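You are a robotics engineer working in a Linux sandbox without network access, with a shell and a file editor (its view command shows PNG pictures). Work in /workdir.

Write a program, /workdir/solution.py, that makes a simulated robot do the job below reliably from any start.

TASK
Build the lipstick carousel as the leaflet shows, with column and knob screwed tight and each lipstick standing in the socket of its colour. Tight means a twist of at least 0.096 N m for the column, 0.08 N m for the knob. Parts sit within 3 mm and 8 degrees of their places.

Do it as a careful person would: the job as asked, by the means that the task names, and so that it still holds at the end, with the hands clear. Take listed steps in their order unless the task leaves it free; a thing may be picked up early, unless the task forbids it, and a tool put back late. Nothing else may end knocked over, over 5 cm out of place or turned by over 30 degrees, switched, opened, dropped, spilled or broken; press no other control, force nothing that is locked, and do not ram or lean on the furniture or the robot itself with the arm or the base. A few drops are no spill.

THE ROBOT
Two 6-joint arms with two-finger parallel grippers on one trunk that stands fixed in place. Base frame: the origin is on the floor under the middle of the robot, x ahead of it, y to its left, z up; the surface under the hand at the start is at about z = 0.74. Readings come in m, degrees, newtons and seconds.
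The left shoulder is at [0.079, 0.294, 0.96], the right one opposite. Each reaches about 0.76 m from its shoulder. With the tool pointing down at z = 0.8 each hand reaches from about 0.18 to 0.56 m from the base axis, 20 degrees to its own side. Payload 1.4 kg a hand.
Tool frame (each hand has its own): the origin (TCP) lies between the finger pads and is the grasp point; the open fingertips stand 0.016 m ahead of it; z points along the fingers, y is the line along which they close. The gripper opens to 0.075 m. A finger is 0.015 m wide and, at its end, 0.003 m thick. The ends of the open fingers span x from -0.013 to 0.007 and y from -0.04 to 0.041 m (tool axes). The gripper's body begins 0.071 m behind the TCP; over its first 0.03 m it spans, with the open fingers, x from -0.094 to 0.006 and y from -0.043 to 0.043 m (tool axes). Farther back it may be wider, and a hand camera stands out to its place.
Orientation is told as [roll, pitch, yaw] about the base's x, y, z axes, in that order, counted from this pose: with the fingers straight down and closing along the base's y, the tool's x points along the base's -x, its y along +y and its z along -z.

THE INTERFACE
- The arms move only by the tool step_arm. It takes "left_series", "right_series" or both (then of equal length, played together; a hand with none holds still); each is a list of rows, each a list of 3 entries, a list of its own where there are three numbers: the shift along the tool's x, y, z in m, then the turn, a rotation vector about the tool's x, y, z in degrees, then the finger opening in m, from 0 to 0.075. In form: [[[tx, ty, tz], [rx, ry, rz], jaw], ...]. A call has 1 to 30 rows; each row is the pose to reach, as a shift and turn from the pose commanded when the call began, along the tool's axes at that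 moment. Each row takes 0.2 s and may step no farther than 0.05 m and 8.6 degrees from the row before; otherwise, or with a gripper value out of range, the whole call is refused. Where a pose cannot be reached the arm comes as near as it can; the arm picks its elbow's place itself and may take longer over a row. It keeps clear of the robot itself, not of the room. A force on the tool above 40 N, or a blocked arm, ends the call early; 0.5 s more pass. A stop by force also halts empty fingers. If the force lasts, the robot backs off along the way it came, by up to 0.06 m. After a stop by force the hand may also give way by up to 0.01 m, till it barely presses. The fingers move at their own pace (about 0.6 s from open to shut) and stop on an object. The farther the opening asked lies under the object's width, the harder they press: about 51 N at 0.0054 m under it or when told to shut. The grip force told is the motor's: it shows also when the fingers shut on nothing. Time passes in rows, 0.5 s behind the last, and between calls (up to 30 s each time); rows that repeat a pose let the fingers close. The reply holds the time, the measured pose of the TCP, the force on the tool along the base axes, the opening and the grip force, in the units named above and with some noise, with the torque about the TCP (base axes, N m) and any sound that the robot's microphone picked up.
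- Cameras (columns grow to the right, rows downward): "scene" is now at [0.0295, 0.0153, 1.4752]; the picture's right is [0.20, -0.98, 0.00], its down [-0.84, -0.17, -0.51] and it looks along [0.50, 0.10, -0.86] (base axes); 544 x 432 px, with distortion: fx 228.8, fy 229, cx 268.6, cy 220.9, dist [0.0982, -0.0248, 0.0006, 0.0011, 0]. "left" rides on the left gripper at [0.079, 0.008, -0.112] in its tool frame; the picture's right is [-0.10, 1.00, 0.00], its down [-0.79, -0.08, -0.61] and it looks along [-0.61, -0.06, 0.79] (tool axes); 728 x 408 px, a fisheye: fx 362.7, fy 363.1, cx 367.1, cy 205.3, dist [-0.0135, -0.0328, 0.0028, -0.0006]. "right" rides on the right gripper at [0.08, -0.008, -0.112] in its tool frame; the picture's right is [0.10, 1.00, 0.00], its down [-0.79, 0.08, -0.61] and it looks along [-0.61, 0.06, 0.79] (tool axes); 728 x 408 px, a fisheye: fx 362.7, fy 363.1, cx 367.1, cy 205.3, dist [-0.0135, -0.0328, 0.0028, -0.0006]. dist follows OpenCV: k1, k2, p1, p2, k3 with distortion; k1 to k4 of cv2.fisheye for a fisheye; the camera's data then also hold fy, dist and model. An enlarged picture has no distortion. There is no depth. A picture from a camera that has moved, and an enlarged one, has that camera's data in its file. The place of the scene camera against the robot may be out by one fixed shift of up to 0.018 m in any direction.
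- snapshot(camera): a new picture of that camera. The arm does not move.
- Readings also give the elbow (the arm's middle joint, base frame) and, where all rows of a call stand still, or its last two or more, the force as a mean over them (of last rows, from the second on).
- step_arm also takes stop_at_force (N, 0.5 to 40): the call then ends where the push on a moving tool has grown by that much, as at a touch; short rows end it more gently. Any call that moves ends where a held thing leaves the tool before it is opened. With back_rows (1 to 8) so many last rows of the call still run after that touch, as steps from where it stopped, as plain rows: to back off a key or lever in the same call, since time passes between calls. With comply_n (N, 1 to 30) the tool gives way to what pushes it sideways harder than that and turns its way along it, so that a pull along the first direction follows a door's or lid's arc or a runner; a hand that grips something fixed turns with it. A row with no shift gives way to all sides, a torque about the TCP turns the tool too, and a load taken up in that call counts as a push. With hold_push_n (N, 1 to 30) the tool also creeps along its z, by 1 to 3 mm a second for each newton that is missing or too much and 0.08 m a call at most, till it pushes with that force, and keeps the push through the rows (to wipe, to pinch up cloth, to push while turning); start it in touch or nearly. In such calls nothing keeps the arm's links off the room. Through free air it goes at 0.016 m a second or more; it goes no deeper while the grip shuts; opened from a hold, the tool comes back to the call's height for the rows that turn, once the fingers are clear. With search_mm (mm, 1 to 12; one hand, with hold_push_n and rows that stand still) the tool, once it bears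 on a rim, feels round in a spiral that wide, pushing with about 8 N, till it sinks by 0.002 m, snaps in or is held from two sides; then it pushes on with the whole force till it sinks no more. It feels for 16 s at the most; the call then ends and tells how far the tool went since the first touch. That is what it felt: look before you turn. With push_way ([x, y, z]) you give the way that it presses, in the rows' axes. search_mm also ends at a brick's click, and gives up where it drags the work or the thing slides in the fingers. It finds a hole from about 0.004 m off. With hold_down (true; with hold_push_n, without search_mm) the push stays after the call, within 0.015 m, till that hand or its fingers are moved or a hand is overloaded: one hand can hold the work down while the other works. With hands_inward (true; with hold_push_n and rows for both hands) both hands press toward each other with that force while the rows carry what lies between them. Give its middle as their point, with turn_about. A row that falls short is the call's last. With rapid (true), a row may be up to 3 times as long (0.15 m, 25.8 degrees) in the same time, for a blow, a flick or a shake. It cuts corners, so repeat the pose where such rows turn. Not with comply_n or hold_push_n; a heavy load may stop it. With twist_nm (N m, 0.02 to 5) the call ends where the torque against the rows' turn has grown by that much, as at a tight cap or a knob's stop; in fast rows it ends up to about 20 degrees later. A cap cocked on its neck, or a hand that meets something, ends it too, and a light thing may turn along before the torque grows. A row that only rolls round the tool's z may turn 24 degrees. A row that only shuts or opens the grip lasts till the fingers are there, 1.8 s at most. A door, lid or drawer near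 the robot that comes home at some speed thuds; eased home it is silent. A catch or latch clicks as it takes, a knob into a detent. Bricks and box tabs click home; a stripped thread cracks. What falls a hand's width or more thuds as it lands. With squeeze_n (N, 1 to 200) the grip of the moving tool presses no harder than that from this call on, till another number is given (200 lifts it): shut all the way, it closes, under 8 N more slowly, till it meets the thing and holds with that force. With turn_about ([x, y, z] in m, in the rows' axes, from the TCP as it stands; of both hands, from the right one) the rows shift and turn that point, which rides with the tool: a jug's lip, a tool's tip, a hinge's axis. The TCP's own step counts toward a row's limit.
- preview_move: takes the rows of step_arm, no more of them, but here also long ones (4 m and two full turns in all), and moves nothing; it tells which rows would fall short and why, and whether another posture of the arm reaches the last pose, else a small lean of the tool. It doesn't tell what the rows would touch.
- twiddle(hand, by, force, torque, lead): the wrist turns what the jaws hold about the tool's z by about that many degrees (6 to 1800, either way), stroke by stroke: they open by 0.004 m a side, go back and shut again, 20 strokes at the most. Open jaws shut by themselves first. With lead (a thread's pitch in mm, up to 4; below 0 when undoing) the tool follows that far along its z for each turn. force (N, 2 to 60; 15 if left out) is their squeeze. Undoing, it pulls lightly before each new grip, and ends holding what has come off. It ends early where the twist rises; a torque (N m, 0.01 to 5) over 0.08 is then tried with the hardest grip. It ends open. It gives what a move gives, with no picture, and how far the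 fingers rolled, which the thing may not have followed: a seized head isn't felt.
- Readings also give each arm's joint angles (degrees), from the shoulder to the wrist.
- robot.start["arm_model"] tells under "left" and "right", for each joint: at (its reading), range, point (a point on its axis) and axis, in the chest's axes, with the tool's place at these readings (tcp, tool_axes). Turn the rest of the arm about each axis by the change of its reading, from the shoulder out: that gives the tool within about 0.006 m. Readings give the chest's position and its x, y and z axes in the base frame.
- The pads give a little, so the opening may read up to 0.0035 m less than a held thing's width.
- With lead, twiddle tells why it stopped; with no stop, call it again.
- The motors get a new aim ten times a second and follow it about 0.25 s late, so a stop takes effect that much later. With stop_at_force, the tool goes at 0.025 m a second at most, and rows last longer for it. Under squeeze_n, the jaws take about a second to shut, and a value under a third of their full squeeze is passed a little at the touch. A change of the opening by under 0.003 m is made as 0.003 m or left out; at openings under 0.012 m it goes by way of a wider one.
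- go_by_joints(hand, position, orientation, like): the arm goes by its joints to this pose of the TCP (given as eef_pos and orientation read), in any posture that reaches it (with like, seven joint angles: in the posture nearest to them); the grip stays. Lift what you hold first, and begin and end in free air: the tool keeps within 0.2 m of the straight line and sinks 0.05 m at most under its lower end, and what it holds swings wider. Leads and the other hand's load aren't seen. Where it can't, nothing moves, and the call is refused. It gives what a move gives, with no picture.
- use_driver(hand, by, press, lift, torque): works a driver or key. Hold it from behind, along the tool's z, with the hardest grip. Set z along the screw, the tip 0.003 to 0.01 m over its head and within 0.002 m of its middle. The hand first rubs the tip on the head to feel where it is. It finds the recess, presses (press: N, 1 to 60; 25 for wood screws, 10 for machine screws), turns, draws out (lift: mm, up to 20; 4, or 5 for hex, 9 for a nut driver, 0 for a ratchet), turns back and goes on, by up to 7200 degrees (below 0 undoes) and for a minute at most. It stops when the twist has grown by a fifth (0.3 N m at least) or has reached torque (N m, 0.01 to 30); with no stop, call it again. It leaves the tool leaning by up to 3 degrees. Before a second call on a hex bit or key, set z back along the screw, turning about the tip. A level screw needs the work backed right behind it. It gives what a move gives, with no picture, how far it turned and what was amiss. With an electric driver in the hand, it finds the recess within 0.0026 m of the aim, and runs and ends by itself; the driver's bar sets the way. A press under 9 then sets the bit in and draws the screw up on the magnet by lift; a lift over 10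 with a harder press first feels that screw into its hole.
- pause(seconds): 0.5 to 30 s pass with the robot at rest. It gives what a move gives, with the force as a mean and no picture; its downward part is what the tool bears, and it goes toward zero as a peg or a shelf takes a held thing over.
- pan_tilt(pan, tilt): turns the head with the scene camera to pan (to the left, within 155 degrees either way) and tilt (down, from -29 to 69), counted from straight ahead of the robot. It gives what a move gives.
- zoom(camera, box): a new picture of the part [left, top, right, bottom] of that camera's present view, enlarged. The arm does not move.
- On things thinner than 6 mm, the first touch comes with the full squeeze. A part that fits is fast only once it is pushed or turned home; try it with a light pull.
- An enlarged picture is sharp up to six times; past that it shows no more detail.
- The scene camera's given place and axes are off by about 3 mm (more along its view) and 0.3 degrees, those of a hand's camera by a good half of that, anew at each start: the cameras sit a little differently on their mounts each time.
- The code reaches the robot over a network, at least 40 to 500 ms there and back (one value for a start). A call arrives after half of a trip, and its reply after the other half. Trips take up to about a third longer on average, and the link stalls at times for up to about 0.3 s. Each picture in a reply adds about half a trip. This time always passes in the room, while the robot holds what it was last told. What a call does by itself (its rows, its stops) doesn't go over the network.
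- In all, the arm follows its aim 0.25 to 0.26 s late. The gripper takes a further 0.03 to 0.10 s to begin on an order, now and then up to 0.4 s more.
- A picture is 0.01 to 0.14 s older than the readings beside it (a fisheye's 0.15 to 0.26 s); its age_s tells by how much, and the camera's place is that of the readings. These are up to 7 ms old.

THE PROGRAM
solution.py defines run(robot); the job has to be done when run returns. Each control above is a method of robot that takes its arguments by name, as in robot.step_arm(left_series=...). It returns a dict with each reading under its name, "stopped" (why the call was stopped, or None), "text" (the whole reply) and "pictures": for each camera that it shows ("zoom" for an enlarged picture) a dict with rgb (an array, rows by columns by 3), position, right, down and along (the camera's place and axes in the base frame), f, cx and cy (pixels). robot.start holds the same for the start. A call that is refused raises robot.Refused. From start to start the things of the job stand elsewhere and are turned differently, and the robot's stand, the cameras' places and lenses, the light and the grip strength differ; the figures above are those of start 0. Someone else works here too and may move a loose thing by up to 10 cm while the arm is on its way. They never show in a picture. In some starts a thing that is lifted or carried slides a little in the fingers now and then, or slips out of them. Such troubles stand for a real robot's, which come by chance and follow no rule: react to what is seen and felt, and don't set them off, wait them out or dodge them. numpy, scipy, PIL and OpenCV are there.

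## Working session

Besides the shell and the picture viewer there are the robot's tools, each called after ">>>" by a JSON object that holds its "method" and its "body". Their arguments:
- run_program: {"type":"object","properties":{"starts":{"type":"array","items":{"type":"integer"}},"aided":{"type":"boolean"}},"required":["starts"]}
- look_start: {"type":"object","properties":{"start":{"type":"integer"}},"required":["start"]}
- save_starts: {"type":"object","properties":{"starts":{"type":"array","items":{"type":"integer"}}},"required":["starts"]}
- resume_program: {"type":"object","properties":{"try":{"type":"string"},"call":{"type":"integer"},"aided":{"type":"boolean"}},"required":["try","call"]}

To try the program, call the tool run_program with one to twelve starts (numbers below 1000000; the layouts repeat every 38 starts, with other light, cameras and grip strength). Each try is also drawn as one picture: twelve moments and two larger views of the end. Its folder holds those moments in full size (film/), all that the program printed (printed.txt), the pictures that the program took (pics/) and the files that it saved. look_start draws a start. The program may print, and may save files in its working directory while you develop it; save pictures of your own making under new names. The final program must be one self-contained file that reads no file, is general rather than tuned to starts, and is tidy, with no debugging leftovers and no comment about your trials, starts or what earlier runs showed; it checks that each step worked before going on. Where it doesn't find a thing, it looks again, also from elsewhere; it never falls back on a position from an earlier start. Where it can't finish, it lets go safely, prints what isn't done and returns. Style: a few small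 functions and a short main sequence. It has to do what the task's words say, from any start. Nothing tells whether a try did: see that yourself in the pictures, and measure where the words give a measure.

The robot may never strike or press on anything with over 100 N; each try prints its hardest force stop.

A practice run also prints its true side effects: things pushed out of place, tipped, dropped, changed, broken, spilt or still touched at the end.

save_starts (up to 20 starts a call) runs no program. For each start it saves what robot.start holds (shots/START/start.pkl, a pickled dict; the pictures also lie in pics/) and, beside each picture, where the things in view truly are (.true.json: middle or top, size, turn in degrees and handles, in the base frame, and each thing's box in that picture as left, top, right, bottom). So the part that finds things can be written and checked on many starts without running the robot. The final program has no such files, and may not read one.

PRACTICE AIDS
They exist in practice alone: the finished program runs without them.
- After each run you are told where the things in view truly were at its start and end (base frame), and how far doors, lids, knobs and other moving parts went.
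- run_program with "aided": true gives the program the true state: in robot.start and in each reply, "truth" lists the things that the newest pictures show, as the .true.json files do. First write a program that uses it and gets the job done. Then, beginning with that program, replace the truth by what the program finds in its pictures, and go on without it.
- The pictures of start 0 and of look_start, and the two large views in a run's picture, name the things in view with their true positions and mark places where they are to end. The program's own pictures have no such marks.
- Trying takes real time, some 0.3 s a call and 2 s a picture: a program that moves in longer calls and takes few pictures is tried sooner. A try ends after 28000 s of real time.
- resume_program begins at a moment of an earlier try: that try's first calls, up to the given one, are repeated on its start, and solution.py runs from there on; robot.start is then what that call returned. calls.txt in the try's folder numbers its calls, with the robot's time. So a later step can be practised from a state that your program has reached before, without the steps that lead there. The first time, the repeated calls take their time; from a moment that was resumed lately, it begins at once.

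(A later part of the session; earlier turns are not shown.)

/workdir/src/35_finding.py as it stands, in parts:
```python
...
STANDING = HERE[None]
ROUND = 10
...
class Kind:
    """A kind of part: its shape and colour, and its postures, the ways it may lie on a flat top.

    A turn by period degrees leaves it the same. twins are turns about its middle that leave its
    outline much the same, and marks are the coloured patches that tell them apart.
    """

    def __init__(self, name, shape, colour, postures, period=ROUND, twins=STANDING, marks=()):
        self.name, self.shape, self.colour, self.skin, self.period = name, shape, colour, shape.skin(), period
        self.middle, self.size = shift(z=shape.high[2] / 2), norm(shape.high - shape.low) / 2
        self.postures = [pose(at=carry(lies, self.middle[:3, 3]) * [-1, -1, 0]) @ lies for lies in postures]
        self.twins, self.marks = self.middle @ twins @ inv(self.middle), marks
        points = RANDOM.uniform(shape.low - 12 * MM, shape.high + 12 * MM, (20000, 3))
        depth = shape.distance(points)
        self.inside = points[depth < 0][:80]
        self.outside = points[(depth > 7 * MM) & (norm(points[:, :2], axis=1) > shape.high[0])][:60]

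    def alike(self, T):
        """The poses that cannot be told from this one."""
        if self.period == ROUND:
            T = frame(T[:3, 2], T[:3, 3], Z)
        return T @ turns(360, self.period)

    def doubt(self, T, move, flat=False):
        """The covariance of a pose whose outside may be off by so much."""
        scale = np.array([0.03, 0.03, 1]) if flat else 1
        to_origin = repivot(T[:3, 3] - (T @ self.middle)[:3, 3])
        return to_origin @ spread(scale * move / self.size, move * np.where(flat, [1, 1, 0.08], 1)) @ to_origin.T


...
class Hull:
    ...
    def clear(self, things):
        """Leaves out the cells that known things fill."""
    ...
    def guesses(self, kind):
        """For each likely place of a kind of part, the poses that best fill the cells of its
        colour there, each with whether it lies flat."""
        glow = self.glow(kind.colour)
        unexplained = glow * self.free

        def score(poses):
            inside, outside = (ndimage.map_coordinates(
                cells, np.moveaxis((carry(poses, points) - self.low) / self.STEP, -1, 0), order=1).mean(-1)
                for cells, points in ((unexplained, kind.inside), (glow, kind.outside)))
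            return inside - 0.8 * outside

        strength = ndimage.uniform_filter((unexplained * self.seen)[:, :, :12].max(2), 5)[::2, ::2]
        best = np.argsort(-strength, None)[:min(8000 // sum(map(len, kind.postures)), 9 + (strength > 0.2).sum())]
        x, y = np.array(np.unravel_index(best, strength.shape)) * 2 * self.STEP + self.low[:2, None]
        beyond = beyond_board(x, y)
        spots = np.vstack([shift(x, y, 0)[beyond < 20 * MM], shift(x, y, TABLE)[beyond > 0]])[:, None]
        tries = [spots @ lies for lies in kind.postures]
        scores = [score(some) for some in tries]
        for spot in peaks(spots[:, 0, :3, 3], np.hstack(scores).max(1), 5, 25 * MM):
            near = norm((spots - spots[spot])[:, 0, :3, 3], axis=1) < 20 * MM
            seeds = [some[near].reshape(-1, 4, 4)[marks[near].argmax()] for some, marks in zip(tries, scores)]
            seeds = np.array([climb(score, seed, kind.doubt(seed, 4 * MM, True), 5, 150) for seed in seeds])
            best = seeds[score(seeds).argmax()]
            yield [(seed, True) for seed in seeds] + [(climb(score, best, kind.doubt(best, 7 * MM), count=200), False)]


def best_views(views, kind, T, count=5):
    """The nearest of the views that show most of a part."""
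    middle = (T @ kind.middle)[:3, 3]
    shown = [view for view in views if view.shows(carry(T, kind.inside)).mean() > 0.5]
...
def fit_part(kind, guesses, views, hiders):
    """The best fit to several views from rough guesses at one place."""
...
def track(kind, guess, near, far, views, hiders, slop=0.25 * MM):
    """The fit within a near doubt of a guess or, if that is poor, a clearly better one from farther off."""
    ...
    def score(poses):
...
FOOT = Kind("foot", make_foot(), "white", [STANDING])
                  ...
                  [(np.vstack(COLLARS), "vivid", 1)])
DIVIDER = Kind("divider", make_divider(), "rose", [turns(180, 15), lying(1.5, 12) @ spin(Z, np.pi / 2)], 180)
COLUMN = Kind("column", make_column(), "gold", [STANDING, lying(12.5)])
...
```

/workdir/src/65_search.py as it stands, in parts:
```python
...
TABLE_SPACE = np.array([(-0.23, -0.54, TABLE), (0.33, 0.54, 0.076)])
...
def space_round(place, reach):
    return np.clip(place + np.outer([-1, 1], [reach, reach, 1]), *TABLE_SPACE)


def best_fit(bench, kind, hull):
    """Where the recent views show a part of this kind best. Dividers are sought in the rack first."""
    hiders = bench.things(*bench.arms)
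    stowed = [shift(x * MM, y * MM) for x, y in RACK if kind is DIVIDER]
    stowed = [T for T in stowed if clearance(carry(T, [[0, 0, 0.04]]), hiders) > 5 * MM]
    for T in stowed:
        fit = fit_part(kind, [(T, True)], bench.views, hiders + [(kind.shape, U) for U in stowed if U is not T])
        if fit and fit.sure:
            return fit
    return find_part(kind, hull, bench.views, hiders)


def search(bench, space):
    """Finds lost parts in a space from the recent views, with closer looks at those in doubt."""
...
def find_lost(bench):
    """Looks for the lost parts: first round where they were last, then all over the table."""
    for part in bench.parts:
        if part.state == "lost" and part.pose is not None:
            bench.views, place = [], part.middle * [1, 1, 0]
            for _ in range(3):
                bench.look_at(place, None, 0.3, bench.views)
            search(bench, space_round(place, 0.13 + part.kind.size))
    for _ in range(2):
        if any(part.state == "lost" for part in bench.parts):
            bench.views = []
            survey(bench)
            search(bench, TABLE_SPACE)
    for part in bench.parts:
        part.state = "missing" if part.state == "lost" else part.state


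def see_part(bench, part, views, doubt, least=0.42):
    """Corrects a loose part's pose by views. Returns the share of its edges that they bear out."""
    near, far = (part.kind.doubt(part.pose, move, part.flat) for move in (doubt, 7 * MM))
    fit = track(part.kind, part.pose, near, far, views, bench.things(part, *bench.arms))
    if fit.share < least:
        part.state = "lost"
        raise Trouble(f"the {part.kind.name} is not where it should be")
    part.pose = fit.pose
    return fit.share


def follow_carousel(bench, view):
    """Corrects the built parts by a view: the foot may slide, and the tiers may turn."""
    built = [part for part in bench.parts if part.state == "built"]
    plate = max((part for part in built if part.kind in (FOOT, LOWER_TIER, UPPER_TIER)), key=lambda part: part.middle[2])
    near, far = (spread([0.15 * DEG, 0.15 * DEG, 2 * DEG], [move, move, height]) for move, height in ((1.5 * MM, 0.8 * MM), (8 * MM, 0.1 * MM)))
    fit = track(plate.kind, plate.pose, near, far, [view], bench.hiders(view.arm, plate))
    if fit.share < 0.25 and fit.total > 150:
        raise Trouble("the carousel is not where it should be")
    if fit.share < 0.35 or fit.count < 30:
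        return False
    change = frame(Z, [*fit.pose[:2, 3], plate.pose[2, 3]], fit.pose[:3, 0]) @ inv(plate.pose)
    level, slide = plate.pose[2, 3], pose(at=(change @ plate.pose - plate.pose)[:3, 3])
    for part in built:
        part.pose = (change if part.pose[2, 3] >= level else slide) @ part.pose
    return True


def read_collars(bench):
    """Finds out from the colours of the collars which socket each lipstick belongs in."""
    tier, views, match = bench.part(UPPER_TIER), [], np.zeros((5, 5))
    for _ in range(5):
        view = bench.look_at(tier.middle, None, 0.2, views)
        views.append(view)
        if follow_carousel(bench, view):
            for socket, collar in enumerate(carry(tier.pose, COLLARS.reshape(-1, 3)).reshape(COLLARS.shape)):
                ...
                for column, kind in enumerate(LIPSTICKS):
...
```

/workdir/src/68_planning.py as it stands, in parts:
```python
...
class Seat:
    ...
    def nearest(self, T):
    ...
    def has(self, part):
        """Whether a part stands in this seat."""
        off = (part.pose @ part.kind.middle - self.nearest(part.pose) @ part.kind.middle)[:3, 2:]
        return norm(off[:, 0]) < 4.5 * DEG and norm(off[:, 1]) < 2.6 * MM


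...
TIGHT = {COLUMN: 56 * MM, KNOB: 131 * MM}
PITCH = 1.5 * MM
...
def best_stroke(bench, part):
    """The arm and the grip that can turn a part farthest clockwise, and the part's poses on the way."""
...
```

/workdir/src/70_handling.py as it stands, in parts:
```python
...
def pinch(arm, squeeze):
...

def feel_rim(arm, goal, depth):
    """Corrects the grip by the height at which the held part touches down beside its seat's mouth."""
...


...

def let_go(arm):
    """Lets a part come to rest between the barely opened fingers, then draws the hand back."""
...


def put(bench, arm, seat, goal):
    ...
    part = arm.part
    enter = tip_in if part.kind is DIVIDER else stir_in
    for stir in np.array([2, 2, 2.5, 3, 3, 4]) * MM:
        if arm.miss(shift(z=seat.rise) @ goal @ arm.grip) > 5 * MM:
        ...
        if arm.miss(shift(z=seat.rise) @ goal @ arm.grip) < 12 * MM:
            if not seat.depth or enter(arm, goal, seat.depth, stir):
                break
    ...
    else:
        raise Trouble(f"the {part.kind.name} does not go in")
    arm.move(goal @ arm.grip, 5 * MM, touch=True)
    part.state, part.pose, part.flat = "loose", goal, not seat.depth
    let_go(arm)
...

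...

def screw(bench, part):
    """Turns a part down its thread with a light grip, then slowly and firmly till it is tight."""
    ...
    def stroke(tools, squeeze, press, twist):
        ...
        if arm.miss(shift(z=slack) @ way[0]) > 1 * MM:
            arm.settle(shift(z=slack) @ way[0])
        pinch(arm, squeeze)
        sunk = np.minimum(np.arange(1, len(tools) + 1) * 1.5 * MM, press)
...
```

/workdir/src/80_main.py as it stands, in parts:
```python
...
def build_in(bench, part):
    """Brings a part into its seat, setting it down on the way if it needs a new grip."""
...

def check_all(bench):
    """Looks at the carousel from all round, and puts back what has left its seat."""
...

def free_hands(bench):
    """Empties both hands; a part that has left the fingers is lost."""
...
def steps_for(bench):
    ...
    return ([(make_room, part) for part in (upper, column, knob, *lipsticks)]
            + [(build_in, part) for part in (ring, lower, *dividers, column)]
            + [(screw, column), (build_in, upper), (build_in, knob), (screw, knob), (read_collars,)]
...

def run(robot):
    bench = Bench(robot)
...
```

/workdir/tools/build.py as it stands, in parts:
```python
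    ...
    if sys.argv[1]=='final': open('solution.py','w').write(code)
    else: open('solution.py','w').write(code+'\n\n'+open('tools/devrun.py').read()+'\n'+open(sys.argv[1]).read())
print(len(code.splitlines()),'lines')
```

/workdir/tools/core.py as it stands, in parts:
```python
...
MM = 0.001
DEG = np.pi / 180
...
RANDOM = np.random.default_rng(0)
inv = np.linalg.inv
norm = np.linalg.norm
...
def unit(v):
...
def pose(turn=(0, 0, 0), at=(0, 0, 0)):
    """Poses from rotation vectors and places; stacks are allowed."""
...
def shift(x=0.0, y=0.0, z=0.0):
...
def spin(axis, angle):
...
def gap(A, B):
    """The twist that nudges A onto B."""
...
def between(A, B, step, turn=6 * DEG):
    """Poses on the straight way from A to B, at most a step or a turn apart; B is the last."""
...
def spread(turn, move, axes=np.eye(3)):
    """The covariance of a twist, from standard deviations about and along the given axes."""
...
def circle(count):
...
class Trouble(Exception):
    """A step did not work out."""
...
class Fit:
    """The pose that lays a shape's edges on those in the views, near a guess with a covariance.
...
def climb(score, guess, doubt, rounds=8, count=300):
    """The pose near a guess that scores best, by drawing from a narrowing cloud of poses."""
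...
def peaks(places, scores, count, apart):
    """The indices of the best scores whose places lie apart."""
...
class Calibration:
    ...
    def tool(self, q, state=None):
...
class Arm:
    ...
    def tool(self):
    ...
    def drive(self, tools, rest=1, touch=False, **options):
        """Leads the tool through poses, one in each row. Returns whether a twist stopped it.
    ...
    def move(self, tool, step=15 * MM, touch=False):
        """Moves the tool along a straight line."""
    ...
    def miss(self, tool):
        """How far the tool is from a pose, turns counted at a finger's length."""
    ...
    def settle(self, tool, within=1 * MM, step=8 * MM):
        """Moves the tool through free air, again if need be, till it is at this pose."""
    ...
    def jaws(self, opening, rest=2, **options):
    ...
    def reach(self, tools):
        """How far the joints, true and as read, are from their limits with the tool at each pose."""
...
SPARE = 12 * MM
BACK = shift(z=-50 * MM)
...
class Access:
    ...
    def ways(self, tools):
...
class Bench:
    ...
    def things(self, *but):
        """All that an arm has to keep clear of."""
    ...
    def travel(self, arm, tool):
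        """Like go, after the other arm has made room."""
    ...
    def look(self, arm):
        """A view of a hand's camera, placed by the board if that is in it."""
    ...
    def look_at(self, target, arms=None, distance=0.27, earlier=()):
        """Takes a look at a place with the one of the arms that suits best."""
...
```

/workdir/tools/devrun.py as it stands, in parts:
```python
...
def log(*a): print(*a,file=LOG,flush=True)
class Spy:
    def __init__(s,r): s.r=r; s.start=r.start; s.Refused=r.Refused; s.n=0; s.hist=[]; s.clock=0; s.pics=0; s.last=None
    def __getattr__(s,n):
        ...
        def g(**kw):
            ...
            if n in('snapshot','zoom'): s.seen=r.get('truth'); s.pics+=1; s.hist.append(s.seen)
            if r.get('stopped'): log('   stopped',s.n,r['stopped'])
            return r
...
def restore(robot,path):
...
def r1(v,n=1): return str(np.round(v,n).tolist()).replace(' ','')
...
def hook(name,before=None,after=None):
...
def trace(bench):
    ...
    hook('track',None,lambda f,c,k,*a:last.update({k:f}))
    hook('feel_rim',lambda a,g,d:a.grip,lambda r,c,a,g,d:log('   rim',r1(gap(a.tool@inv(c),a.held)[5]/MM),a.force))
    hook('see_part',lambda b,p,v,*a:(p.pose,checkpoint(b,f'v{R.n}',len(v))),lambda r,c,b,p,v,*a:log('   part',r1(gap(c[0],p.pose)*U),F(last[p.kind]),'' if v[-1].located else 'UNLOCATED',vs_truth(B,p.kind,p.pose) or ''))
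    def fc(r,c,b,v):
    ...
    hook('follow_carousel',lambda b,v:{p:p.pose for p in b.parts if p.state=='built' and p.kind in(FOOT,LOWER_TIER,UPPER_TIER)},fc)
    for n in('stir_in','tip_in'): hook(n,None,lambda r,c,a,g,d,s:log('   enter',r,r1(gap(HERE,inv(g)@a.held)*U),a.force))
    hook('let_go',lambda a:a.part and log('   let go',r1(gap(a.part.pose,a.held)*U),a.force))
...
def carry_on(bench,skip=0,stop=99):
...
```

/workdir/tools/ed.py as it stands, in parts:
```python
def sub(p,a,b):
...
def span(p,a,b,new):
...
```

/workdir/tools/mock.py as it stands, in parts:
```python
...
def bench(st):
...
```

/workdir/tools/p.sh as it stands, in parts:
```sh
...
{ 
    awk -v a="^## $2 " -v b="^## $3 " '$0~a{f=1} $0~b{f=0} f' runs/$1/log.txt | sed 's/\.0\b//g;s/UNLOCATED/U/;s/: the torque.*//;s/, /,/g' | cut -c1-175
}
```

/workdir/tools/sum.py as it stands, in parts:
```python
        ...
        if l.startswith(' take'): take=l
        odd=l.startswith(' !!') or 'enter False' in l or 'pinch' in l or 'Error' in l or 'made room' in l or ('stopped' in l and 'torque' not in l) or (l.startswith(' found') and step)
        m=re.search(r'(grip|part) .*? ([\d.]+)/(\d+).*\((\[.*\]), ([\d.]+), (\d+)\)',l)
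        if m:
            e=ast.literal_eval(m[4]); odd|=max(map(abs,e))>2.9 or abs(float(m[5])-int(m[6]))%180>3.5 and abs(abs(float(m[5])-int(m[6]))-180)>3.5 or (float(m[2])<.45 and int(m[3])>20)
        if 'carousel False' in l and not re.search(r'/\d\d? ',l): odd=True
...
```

```bash
cd /workdir && export PYTHONPATH=$PYTHONPATH:/workdir/tools OMP_NUM_THREADS=1
python - <<'E'
from ed import *
span('src/70_handling.py','def feel_rim(','def let_go','''def touch_down(arm, tool, drops):
    """Lowers the tool step by step from a pose till it falls behind. Returns how far it has sunk."""
    for drop in drops:
        arm.drive([shift(z=-drop) @ tool], touch=True)
        sunk = (tool - arm.tool)[2, 3]
        if sunk < drop - 2.2 * MM:
            break
    return sunk


def feel_in(arm, mouth, depth, ways):
    """Dabs the held part on and round the mouth of its seat, given as a pose of the tool, till it
    slips in. ways are the two level directions in which to try.

    A shallow seat is told from its rim by first touching down beside it.
    """
    beside = pose(at=4 * MM * unit(np.cross(Z, (mouth - arm.shoulder)[:3, 3])) * (depth < 7 * MM)) @ mouth
    for height in (11, 7.5, 4):
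        arm.move(shift(z=height * MM) @ beside, 6 * MM)
    rim = touch_down(arm, beside, np.arange(1.5, 9, 1.5) * MM) if depth < 7 * MM else 0
    row = np.arange(-10, 1)
    stir = 1.8 * MM * np.sin(2 * np.pi * row[:, None] / [5, 7])
    sunk = rim + np.interp(row, [-10, -8, 0], [-4.5, -1, 3]) * MM
    for aside in np.vstack([[0, 0], 1.5 * MM * circle(5)[[0, 2, 4, 1, 3], :2], 3 * MM * circle(3)[:, :2]]):
        lifted = shift(z=3 * MM) @ arm.tool
        arm.drive([lifted, *pose(at=(aside + stir) @ ways - np.outer(sunk, Z)) @ mouth], rest=0, touch=True)
        drops = rim + np.arange(4.5 * MM, min(depth + 3.5 * MM, 8 * MM), 3 * MM)
        if touch_down(arm, pose(at=aside @ ways) @ mouth, drops) > rim + min(0.55 * depth, 5 * MM):
            off = (arm.tool - mouth)[:3, 3] @ ways.T @ ways - rim * Z
            arm.grip = inv(pose(at=-off) @ arm.held) @ arm.tool
            return True
    return False


def slip_in(arm, goal, depth):
    return feel_in(arm, shift(z=depth) @ goal @ arm.grip, depth, np.array([X, Y]))


def tip_in(arm, goal, depth):
    """Sets one corner of the held divider into its slot, draws it to the slot's end and rights it."""
    def tipped(end, inward, sunk, angle, aside=0.0):
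        corner = shift(end * (25 - inward) * MM, aside, depth - sunk * MM)
        return goal @ corner @ spin(Y, end * angle * DEG) @ shift(-end * 25 * MM) @ arm.grip

    ends = np.array([-1, 1])
    end = ends[np.argmax(np.minimum(arm.reach(tipped(ends, 5, 0, 10)), 3 * DEG) + ends * arm.grip[0, 3] / 10)]
    if not feel_in(arm, tipped(end, 5, 0, 10), depth, np.array([goal[:3, 1], 0 * Y])):
        return False
    row = np.arange(-21, 1)
    inward, angle = np.interp(row, [-21, -17, -4, 0], [5, -3, -3, 0]), np.interp(row, [-16, -4], [10, 0])
    arm.drive(tipped(end, inward, 6, angle, 1.2 * MM * np.sin(2 * np.pi * row / 5)), rest=0, touch=True)
    return touch_down(arm, tipped(end, 0, 0, 0), [6 * MM, 8.5 * MM]) > 5.5 * MM


''')
sub('src/70_handling.py','''    enter = tip_in if part.kind is DIVIDER else stir_in
    for stir in np.array([2, 2, 2.5, 3, 3, 4]) * MM:''','''    enter = tip_in if part.kind is DIVIDER else slip_in
    for _ in range(4):''')
sub('src/70_handling.py','enter(arm, goal, seat.depth, stir)','enter(arm, goal, seat.depth)')
sub('src/70_handling.py',"    arm.move(goal @ arm.grip, 5 * MM, touch=True)\n","""    if not seat.depth:
        arm.move(shift(z=8 * MM) @ goal @ arm.grip, 6 * MM)
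    arm.move(goal @ arm.grip, 4 * MM, touch=True)
""")
span('src/70_handling.py','def screw(',None,'''def turn(arm, way, squeeze, press, **options):
    """Pinches at the first of these poses and turns on through them, pressing down a little.

    Returns whether a twist stopped it.
    """
    arm.drive(way[np.argmin([arm.miss(tool) for tool in way])::-1][::max(len(way) // 8, 1)])
    arm.settle(way[0])
    pinch(arm, squeeze)
    sunk = np.minimum(np.arange(1, len(way) + 1) * 1.5 * MM, press)
    stopped = arm.drive(shift(z=-sunk) @ way, touch=True, **options)
    arm.jaws(arm.span + SPARE)
    return stopped


def screw(bench, part):
    """Turns a part down its thread with a grip that slips at the end, then firmly till it is tight."""
    slack = part.pose[2, 3] - TIGHT[part.kind]
    part.pose = shift(z=-slack) @ part.pose
    arm, grip, places = best_stroke(bench, part)
    arm.span, arm.opening = grip["width"], grip["width"] + SPARE
    bench.travel(arm, places[0] @ grip["tool"] @ BACK)
    way = inv(part.pose) @ places @ grip["tool"]
    follow_carousel(bench, bench.look(arm))
    way = part.pose @ way
    slow = np.concatenate([between(a, b, 1, 1.6 * DEG) for a, b in zip(way[:5], way[1:])])
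    arm.settle(shift(z=slack) @ way[0])
    for _ in range(5):
        while slack > 0.05 * PITCH:
            steps = min(len(way) - 1, int(48 * slack / PITCH) + 3)
            turn(arm, shift(z=slack) @ way[:steps + 1], 15, 2 * MM)
            slack -= PITCH * steps / 48
        if sum(turn(arm, slow, 35, 4 * MM, twist_nm=0.16) for _ in range(2)) == 2:
            break
        slack = 0.4 * PITCH
    let_go(arm)
    view = bench.look(arm)
    follow_carousel(bench, view)
    doubt = spread(0.3 * DEG, [0.5 * MM, 0.5 * MM, 3 * MM])
    height = Fit(part.kind.shape, part.pose, doubt, [view], bench.hiders(arm, part), slop=0.25 * MM).pose[2, 3]
    if slack > 0.1 * PITCH or height > TIGHT[part.kind] + 2.5 * MM:
        part.pose = shift(z=max(height - TIGHT[part.kind], 0)) @ part.pose
        raise Trouble(f"the {part.kind.name} is not tight")
''')
sub('src/70_handling.py','''    arm.drive(way[np.argmin([arm.miss(tool) for tool in way])::-1][::max(len(way) // 8, 1)])
    arm.settle(way[0])
    pinch(arm, squeeze)
    sunk = np.minimum(np.arange(1, len(way) + 1) * 1.5 * MM, press)
    stopped = arm.drive(shift(z=-sunk) @ way, touch=True, **options)
    arm.jaws(arm.span + SPARE)
    return stopped''','''    if arm.miss(way[0]) > 1.5 * MM:
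        arm.settle(way[0])
    pinch(arm, squeeze)
    sunk = np.minimum(np.arange(1, len(way) + 1) * 1.5 * MM, press)
    stopped = arm.drive(shift(z=-sunk) @ way, touch=True, **options)
    arm.jaws(arm.span + SPARE)
    arm.drive(way[np.argmin([arm.miss(tool) for tool in way])::-1])
    return stopped''')
sub('src/70_handling.py','''    """Pinches at the first of these poses and turns on through them, pressing down a little.
''','''    """Pinches at the first of these poses, turns through them pressing down, and goes back open.
''')
sub('src/70_handling.py',"    arm.settle(shift(z=slack) @ way[0])\n    for _ in range(5):","    for _ in range(5):")
# leans, has, see_part
sub('src/35_finding.py','''    def __init__(self, name, shape, colour, postures, period=ROUND, twins=STANDING, marks=()):''','''    def __init__(self, name, shape, colour, postures, period=ROUND, twins=STANDING, marks=(), leans=STANDING):''')
sub('src/35_finding.py','''self.twins, self.marks = self.middle @ twins @ inv(self.middle), marks''','''self.twins, self.marks, self.leans = self.middle @ twins @ inv(self.middle), marks, leans''')
sub('src/35_finding.py','''patches that tell them apart.
''','''patches that tell them apart. leans are the
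    ways it may tip within the play of a slot.
''')
sub('src/35_finding.py','''@ spin(Z, np.pi / 2)], 180)''','''@ spin(Z, np.pi / 2)], 180,
               leans=shift(z=5 * MM) @ spin(X, np.array([0, -5.7, 5.7]) * DEG) @ shift(z=-5 * MM))''')
span('src/65_search.py','def see_part','def follow_carousel','''def see_part(bench, part, views, doubt, least=0.42):
    """Corrects a loose part's pose by views. Returns the share of its edges that they bear out.

    One view alone is not trusted to find a part that has moved, unless that lies flat.
    """
    kind, hiders = part.kind, bench.things(part, *bench.arms)
    near, far = (kind.doubt(part.pose, move, part.flat) for move in (doubt, 7 * MM))
    fit = max((Fit(kind.shape, T, near, views, hiders, 4 * MM, slop=0.25 * MM) for T in part.pose @ kind.leans),
              key=lambda fit: fit.merit)
    if fit.share < (0.6 if part.flat else 0.45) and (part.flat or len(views) > 1):
        fit = track(kind, fit.pose, near, far, views, hiders)
    if fit.share < least:
        part.state = "lost"
        raise Trouble(f"the {kind.name} is not where it should be")
    part.pose = fit.pose
    return fit.share


''')
sub('src/68_planning.py','''        off = (part.pose @ part.kind.middle - self.nearest(part.pose) @ part.kind.middle)[:3, 2:]
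        return norm(off[:, 0]) < 4.5 * DEG and norm(off[:, 1]) < 2.6 * MM''','''        tilt, off = norm((part.pose - self.nearest(part.pose))[:3, 2:], axis=0)
        return tilt < 8 * DEG and off < 2.8 * MM''')
sub('src/65_search.py','''        fit = fit_part(kind, [(T, True)], bench.views,''','''        fit = fit_part(kind, [(lean, True) for lean in T @ kind.leans], bench.views,''')
# search anywhere
sub('src/35_finding.py','''kind.doubt(best, 7 * MM), count=200), False)]
''','''kind.doubt(best, 7 * MM), count=200), False)]
        strength = ndimage.uniform_filter(unexplained * self.seen, 4).ravel()
        for cell in self.cells[peaks(self.cells, strength, 4, 25 * MM)]:
            seeds = pose(Rotation.random(600, RANDOM).as_rotvec(), RANDOM.normal(cell, kind.size / 4, (600, 3))) @ inv(kind.middle)
            yield [(climb(score, seed, kind.doubt(seed, 5 * MM), count=200), False) for seed in seeds[np.argsort(-score(seeds))[:3]]]
''')
sub('src/35_finding.py','''        colour there, each with whether it lies flat."""''','''        colour there, each with whether it lies flat. Places on the table come first."""''')
sub('src/65_search.py','''    return np.clip(place + np.outer([-1, 1], [reach, reach, 1]), *TABLE_SPACE)''','''    return np.clip(place + np.outer([-1, 1], [reach, reach, 1]), TABLE_SPACE[0], TABLE_SPACE[1] + 0.11 * Z)''')
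sub('src/65_search.py','''            search(bench, TABLE_SPACE)
''','''            search(bench, TABLE_SPACE)
''')
span('src/80_main.py','def check_all(','def free_hands','''def check(bench, *parts):
    """Looks at the carousel from all round, and puts back those of the parts that have left their seats."""
    views = []
    for _ in range(4):
        views.append(bench.look_at(bench.part(FOOT).middle + 50 * MM * Z, None, 0.25, views))
        follow_carousel(bench, views[-1])
    for part in parts:
        if part.state == "built":
            part.state = "loose"
            see_part(bench, part, views, 0.7 * MM, 0.3)
    for part in parts:
        build_in(bench, part)


''')
span('src/80_main.py','''            + [(build_in, part) for part in (ring''','def run(','''            + [(build_in, part) for part in (ring, lower, *dividers)] + [(check, *dividers)]
            + [(build_in, column), (screw, column), (build_in, upper), (build_in, knob), (screw, knob), (read_collars,)]
            + [(build_in, part) for part in lipsticks] + [(check, *dividers, *lipsticks)])


''')
sub('src/80_main.py','''    for part in parts:
        if part.state == "built":
            part.state = "loose"
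            see_part(bench, part, views, 0.7 * MM, 0.3)
    for part in parts:
        build_in(bench, part)
''','''    for part in parts:
        if part.state == "built":
            part.state = "loose"
            see_part(bench, part, views, 0.7 * MM, 0.3)
        build_in(bench, part)
''')
sub('tools/devrun.py',"\n    hook('feel_rim',lambda a,g,d:a.grip,lambda r,c,a,g,d:log('   rim',r1(gap(a.tool@inv(c),a.held)[5]/MM),a.force))","\n    dabs=[]\n    hook('touch_down',None,lambda r,c,a,t,d:dabs.append(round(r/MM,1)))\n    hook('feel_in',lambda a,*x:(dabs.clear(),a.grip),lambda r,c,a,m,d,w:log('   dabs',r1(dabs),r1(gap(a.tool@inv(c[1]),a.held)[3:]/MM)))\n    hook('turn',None,lambda r,c,a,w,s,p,**k:k and log('   firm',r,R.last['stopped'] or ''))")
sub('tools/devrun.py',"for n in('stir_in','tip_in'): hook(n,None,lambda r,c,a,g,d,s:log(","for n in('slip_in','tip_in'): hook(n,None,lambda r,c,a,g,d:r or log(")
sub('tools/devrun.py',"F(last[p.kind]),'' if v[-1].located","f'{r:.2f}/{len(v)*100}','' if v[-1].located")
sub('tools/devrun.py',"if r.get('stopped'): log('   stopped',s.n,r['stopped'])","if r.get('stopped'): log('   stopped',s.n,r['stopped'][11:].replace('the torque grew by the amount asked','torque')[:70].split(';')[0])")
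sub('tools/devrun.py',"log('   firm',r,R.last['stopped'] or '')","(r or log('   firm no stop'))")
sub('tools/sum.py',"or 'pinch' in l","or 'pinch' in l or 'firm no' in l or (l.startswith('   dabs') and l.split()[1].count(',')>2)")
sub('tools/sum.py',"e=ast.literal_eval(m[4]);","e=ast.literal_eval(m[4]); m=[m[0],m[1],m[2],m[3],m[4],m[5],m[6]];")
E
cat > tools/x12.py <<'E'
def run(robot):
    robot=Spy(robot); bench=restore(robot,'/workdir/runs/025_start3/cp_105.pkl'); carry_on(bench,12,20)
E
python tools/build.py tools/x12.py
```

```text
2067 lines
```

>>> {"method": "resume_program", "body": {"try": "025_start3", "call": 105, "aided": true}}

```text
start 3: the program ran to its end; ended at 1084 s after 350 calls; force stops 0; side effects: carousel lipstick pink on the floor; picture: runs/027_start3/film.png
truly, at the start (base frame, m): bearing ring middle [0.283, 0.253, 0.756], turned -141.0 degrees; lower tier middle [0.43, 0.462, 0.767], turned 106.0 degrees; divider middle [0.428, 0.318, 0.782], turned 0.0 degrees; divider middle [0.428, 0.288, 0.782], turned 0.0 degrees; divider middle [0.428, 0.258, 0.782], turned 0.0 degrees; divider middle [0.428, 0.228, 0.782], turned 0.0 degrees; upper tier middle [0.413, -0.179, 0.764], turned -54.0 degrees; lipstick middle [0.362, -0.024, 0.788], turned -8.0 degrees; lipstick middle [0.287, -0.016, 0.788], turned -167.0 degrees; lipstick middle [0.269, -0.134, 0.776], turned -121.0 degrees; lipstick middle [0.326, -0.007, 0.788], turned -9.0 degrees; lipstick middle [0.409, -0.006, 0.788], turned 1.0 degrees; column middle [0.285, 0.032, 0.764], turned -58.0 degrees; knob middle [0.411, -0.055, 0.766], turned 96.0 degrees; carousel foot middle [0.38, 0.14, 0.785], turned -90.0 degrees; carousel board middle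 [0.38, 0.14, 0.752], turned -90.0 degrees
truly, at the end (base frame, m): lower tier middle [0.379, 0.14, 0.791], turned -72.0 degrees; divider middle [0.365, 0.183, 0.811], turned -72.0 degrees; divider middle [0.423, 0.151, 0.811], turned 18.0 degrees; divider middle [0.391, 0.094, 0.811], turned -72.0 degrees; divider middle [0.336, 0.123, 0.811], turned 18.0 degrees; upper tier middle [0.379, 0.139, 0.87], turned -47.0 degrees; lipstick middle [0.345, 0.018, 0.762], turned 22.0 degrees; lipstick middle [0.287, -0.016, 0.788], turned -167.0 degrees; lipstick middle [0.326, -0.007, 0.788], turned -9.0 degrees; lipstick middle [0.41, -0.006, 0.788], turned 1.0 degrees; column middle [0.379, 0.14, 0.851], turned 54.0 degrees; knob middle [0.379, 0.14, 0.897], turned 92.0 degrees; carousel foot middle [0.379, 0.14, 0.785], turned -91.0 degrees; carousel board middle [0.38, 0.14, 0.752], turned -90.0 degrees
truly, parts that move: bathroom door turns from 0 (shut) to 100 (open) degrees: 0 at the start, 0 to 0 on the way, 0 at the end
done ['knob [3.0,-1.0,184.0] t0', 'divider [45.0,13.0,59.0] t5', 'divider [17.0,-43.0,59.0] t6', 'divider [-43.0,-18.0,59.0] t6', 'lipstick [-33.0,-122.0,10.0] t90', 'lipstick [-91.0,-156.0,36.0] t0', 'lipstick [-162.0,-470.0,-742.0] t90', 'lipstick [-52.0,-147.0,36.0] t0', 'lipstick [31.0,-146.0,36.0] t0'] foot [-2.0,0.0]
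```

```bash
cd /workdir; cat runs/027*/log.txt | sed 's/\.0\b//g;s/UNLOCATED/U/;s/, /,/g' | cut -c1-170
```

```text
## 12 build_in divider call 105 t 0
 take divider left call 105 merit -0 w 3 at [13,0,52] tilts 0 0 from [48,148,0] to [42,16,29] 0
   part [0,0,-0.5,0.2,-0.7,-0] 0.88/100  ([0.1,-0.8,0.1],0,0)
   grip [0.2,-0.2,-0.3,0.5,0.4,-0] 0.94/62  ([0.5,-0,-0.1],0.7,1)
   dabs [7.6] [-0.1,0.3,0]
   let go [0.4,-0.5,0.2,1.5,1.1,-0.1] [0.2 0.4 2.4]
   part [-0.6,0.5,-0.3,0.4,-0.1,0.2] 0.91/100  ([-0.7,-0.3,0.2],0.7,0)
## 13 build_in divider call 127 t 296
 take divider left call 127 merit -0 w 3 at [13,0,52] tilts 0 0 from [48,177,-0] to [-16,43,29] 0
   part [-0,-0,-0.4,0.2,0.4,-0] 0.85/100  ([0.3,-0.1,-0.3],0,0)
   grip [0.3,-0.1,-0.3,0.3,-0.2,0.1] 0.92/64  ([0.9,-0.8,0.1],0.5,0)
   dabs [5.6] [-1,-0.4,0]
   let go [0,0.1,0.2,0.6,0.3,0.6] [-0.6 -1.4  1.2]
   part [0.3,-0.1,0.4,-0,0.8,-0.2] 0.85/100  ([0.5,0,-0.2],0.3,0)
## 14 check divider call 149 t 335
   carousel True [1.7,0.4,1.4] 0.70/343 [0.8,0.6] l foot[0,0,33]y-90t0
   part [5.4,2.4,-1.7,-1.5,1,0.2] 0.82/400  ([-0.4,0.5,0.1],5.9,6)
   part [0.4,-1.1,-1.8,-0.4,-1.7,0.1] 0.84/400  ([1.2,-0.2,0.1],1.1,0)
   part [5.7,2,-1.3,1.3,-1.1,0.1] 0.82/400  ([0.1,-0.3,-0.1],6.1,6)
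   part [0.1,0,-1.7,0.8,1.5,0.2] 0.91/400  ([0.3,-0,0.2],0.1,0)
## 15 build_in column call 158 t 356
 take column left call 158 merit -4 w 25 at [-12,0,22] tilts 20 2 from [-58,-85,13] to [-113,399,1] 90
   part [0,-0,0.1,0.3,0.3,0] 0.62/100  ([0.4,0.9,0.7],90,90)
   grip [-0.9,-1.3,0.3,-0.6,0.3,0.5] 0.65/82 U ([0.2,-0.7,1.2],92,91)
   let go [-0.1,-0.1,0.1,0.2,0.7,1.4] [0.2 2.6 3.7]
   part [-0,-0,0.2,-0.2,0.9,0] 0.76/100 U ([-0.3,-0.2,0.5],90,90)
 take column left call 174 merit -0.7 w 25 at [-10,0,44] tilts 31 59 from [-113,399,1] to [1,1,60] 0
   part [-0,-0,0.1,0.7,-0.5,0] 0.89/100 U ([0.4,-0.7,0.5],90,90)
   grip [0,-0.1,-0,-0,0.2,0.3] 0.76/87 U ([-0.4,-0.8,-2.2],0.1,1)
   dabs [2.7,2.6,2.7,2.8,8.2] [1.1,2.1,2.7]
   let go [-0.7,0.2,-0.1,-0.6,-0.7,0.7] [3.2 1.1 1.3]
   part [0.1,-0.1,0,-0.5,0.4,-0.5] 0.77/100 U ([-0.3,1.4,-0.5],0.1,0)
## 16 screw column call 204 t 460
 stroke left 217.5 deg at [-3,0,53] tilt 4
   carousel True [0.7,0.1,-2.4] 0.61/287 [0.4,-1.3] l foot[0,0,33]y-90t0
   firm no stop
   firm no stop
   stopped 256 row 3 (left hand): torque
   firm no stop
   stopped 273 row 3 (left hand): torque
   stopped 277 row 3 (left hand): torque
   screwed r tier[1,0,39]y-71t0 r tier[33,-319,12]y-54t0 column[0,0,99]y55t0 knob[31,-195,14]y96t0 l foot[0,0,33]y-91t0
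## 17 build_in upper tier call 283 t 674
 take upper tier left call 283 merit -1.4 w 25 at [-6,-5,25] tilts 44 44 from [33,-319,0] to [1,-1,106] 0
   part [0,0,-0.2,1.3,-0.6,0] 0.59/100  ([1.4,-0.4,-0.2],0,0)
   carousel True [0.7,1.2,0.9] 0.84/49 [1.7,-0.5] l foot[0,0,33]y-91t0
   grip [-0.5,0.2,0.4,-0,-0.2,-0.2] 0.44/294  ([0.8,0.9,-0.9],1.3,1)
   dabs [5.8] [0.6,-1.6,0]
   let go [-0.2,0,0.1,-0.1,0.1,0.8] [ 0.2 -0.9  0.3]
   carousel True [-2.2,-1,-0.5] 0.60/107 [0.7,-1] l foot[0,0,33]y-91t0
   part [-0.4,0.4,0.1,-0.6,1,-0.7] 0.58/100  ([0.2,0,-1],0.6,0)
   part [-0.1,-0,-0.1,-0.2,1.5,-0.6] 0.73/200  ([0.5,0.5,-0.8],0.1,0)
## 18 build_in knob call 305 t 719
 take knob left call 305 merit -0 w 27 at [0,0,25] tilts 8 9 from [31,-195,0] to [1,-1,140] 0
   part [0,0,-0,3.6,-4.6,0] 0.88/100 U ([3.8,-4.5,-0.2],0.1,0)
 !! follow_carousel call 315: the carousel is not where it should be
   grip [-1.6,0.2,0.1,-1,-6.5,-0.7] 0.74/46  ([0.3,-0.9,-1.3],1.2,2)
   let go [0,-0.1,-0.1,-0,1.1,0.3] [ 0.2 -1.5  0.1]
   part [-0,0,0,0.3,2.4,-0] 0.78/100  ([0.3,-0.6,-0.5],0,0)
 take knob left call 324 merit -0 w 27 at [0,0,25] tilts 9 9 from [-135,-238,-12] to [1,-1,140] 0
   part [0,0,-0,0.1,0.1,-0] 0.85/100  ([0.4,-0.5,-0.5],0,0)
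   carousel True [7.9,-2.9,0.7] 0.89/316 [-2.2,-0.3] l foot[-2,0,33]y-90t0
   grip [0.5,0.9,-0,-0.3,0.1,-0.3] 0.74/58  ([-0,-0.1,-0.2],1.1,0)
   dabs [1.5,2.6] [-0.8,1.1,1.5]
   let go [-0,-0.2,-0.1,0.5,-0.2,1.1] [-1.9  1.8  2.1]
   part [-1.4,0.3,-0,-0.2,-0.1,-0.1] 0.87/100  ([0.6,-0,-0.6],1.4,0)
## 19 screw knob call 345 t 792
 stroke left 217.5 deg at [-2,0,16] tilt 7
   firm no stop
   firm no stop
   stopped 442 row 6 (left hand): torque
   stopped 448 row 4 (left hand): torque
   screwed r tier[-1,0,39]y-72t0 r tier[-1,-1,118]y-47t0 column[-1,0,99]y54t0 knob[-1,0,145]y92t0 l foot[-1,0,33]y-91t0
## DONE 454 1078.5
```

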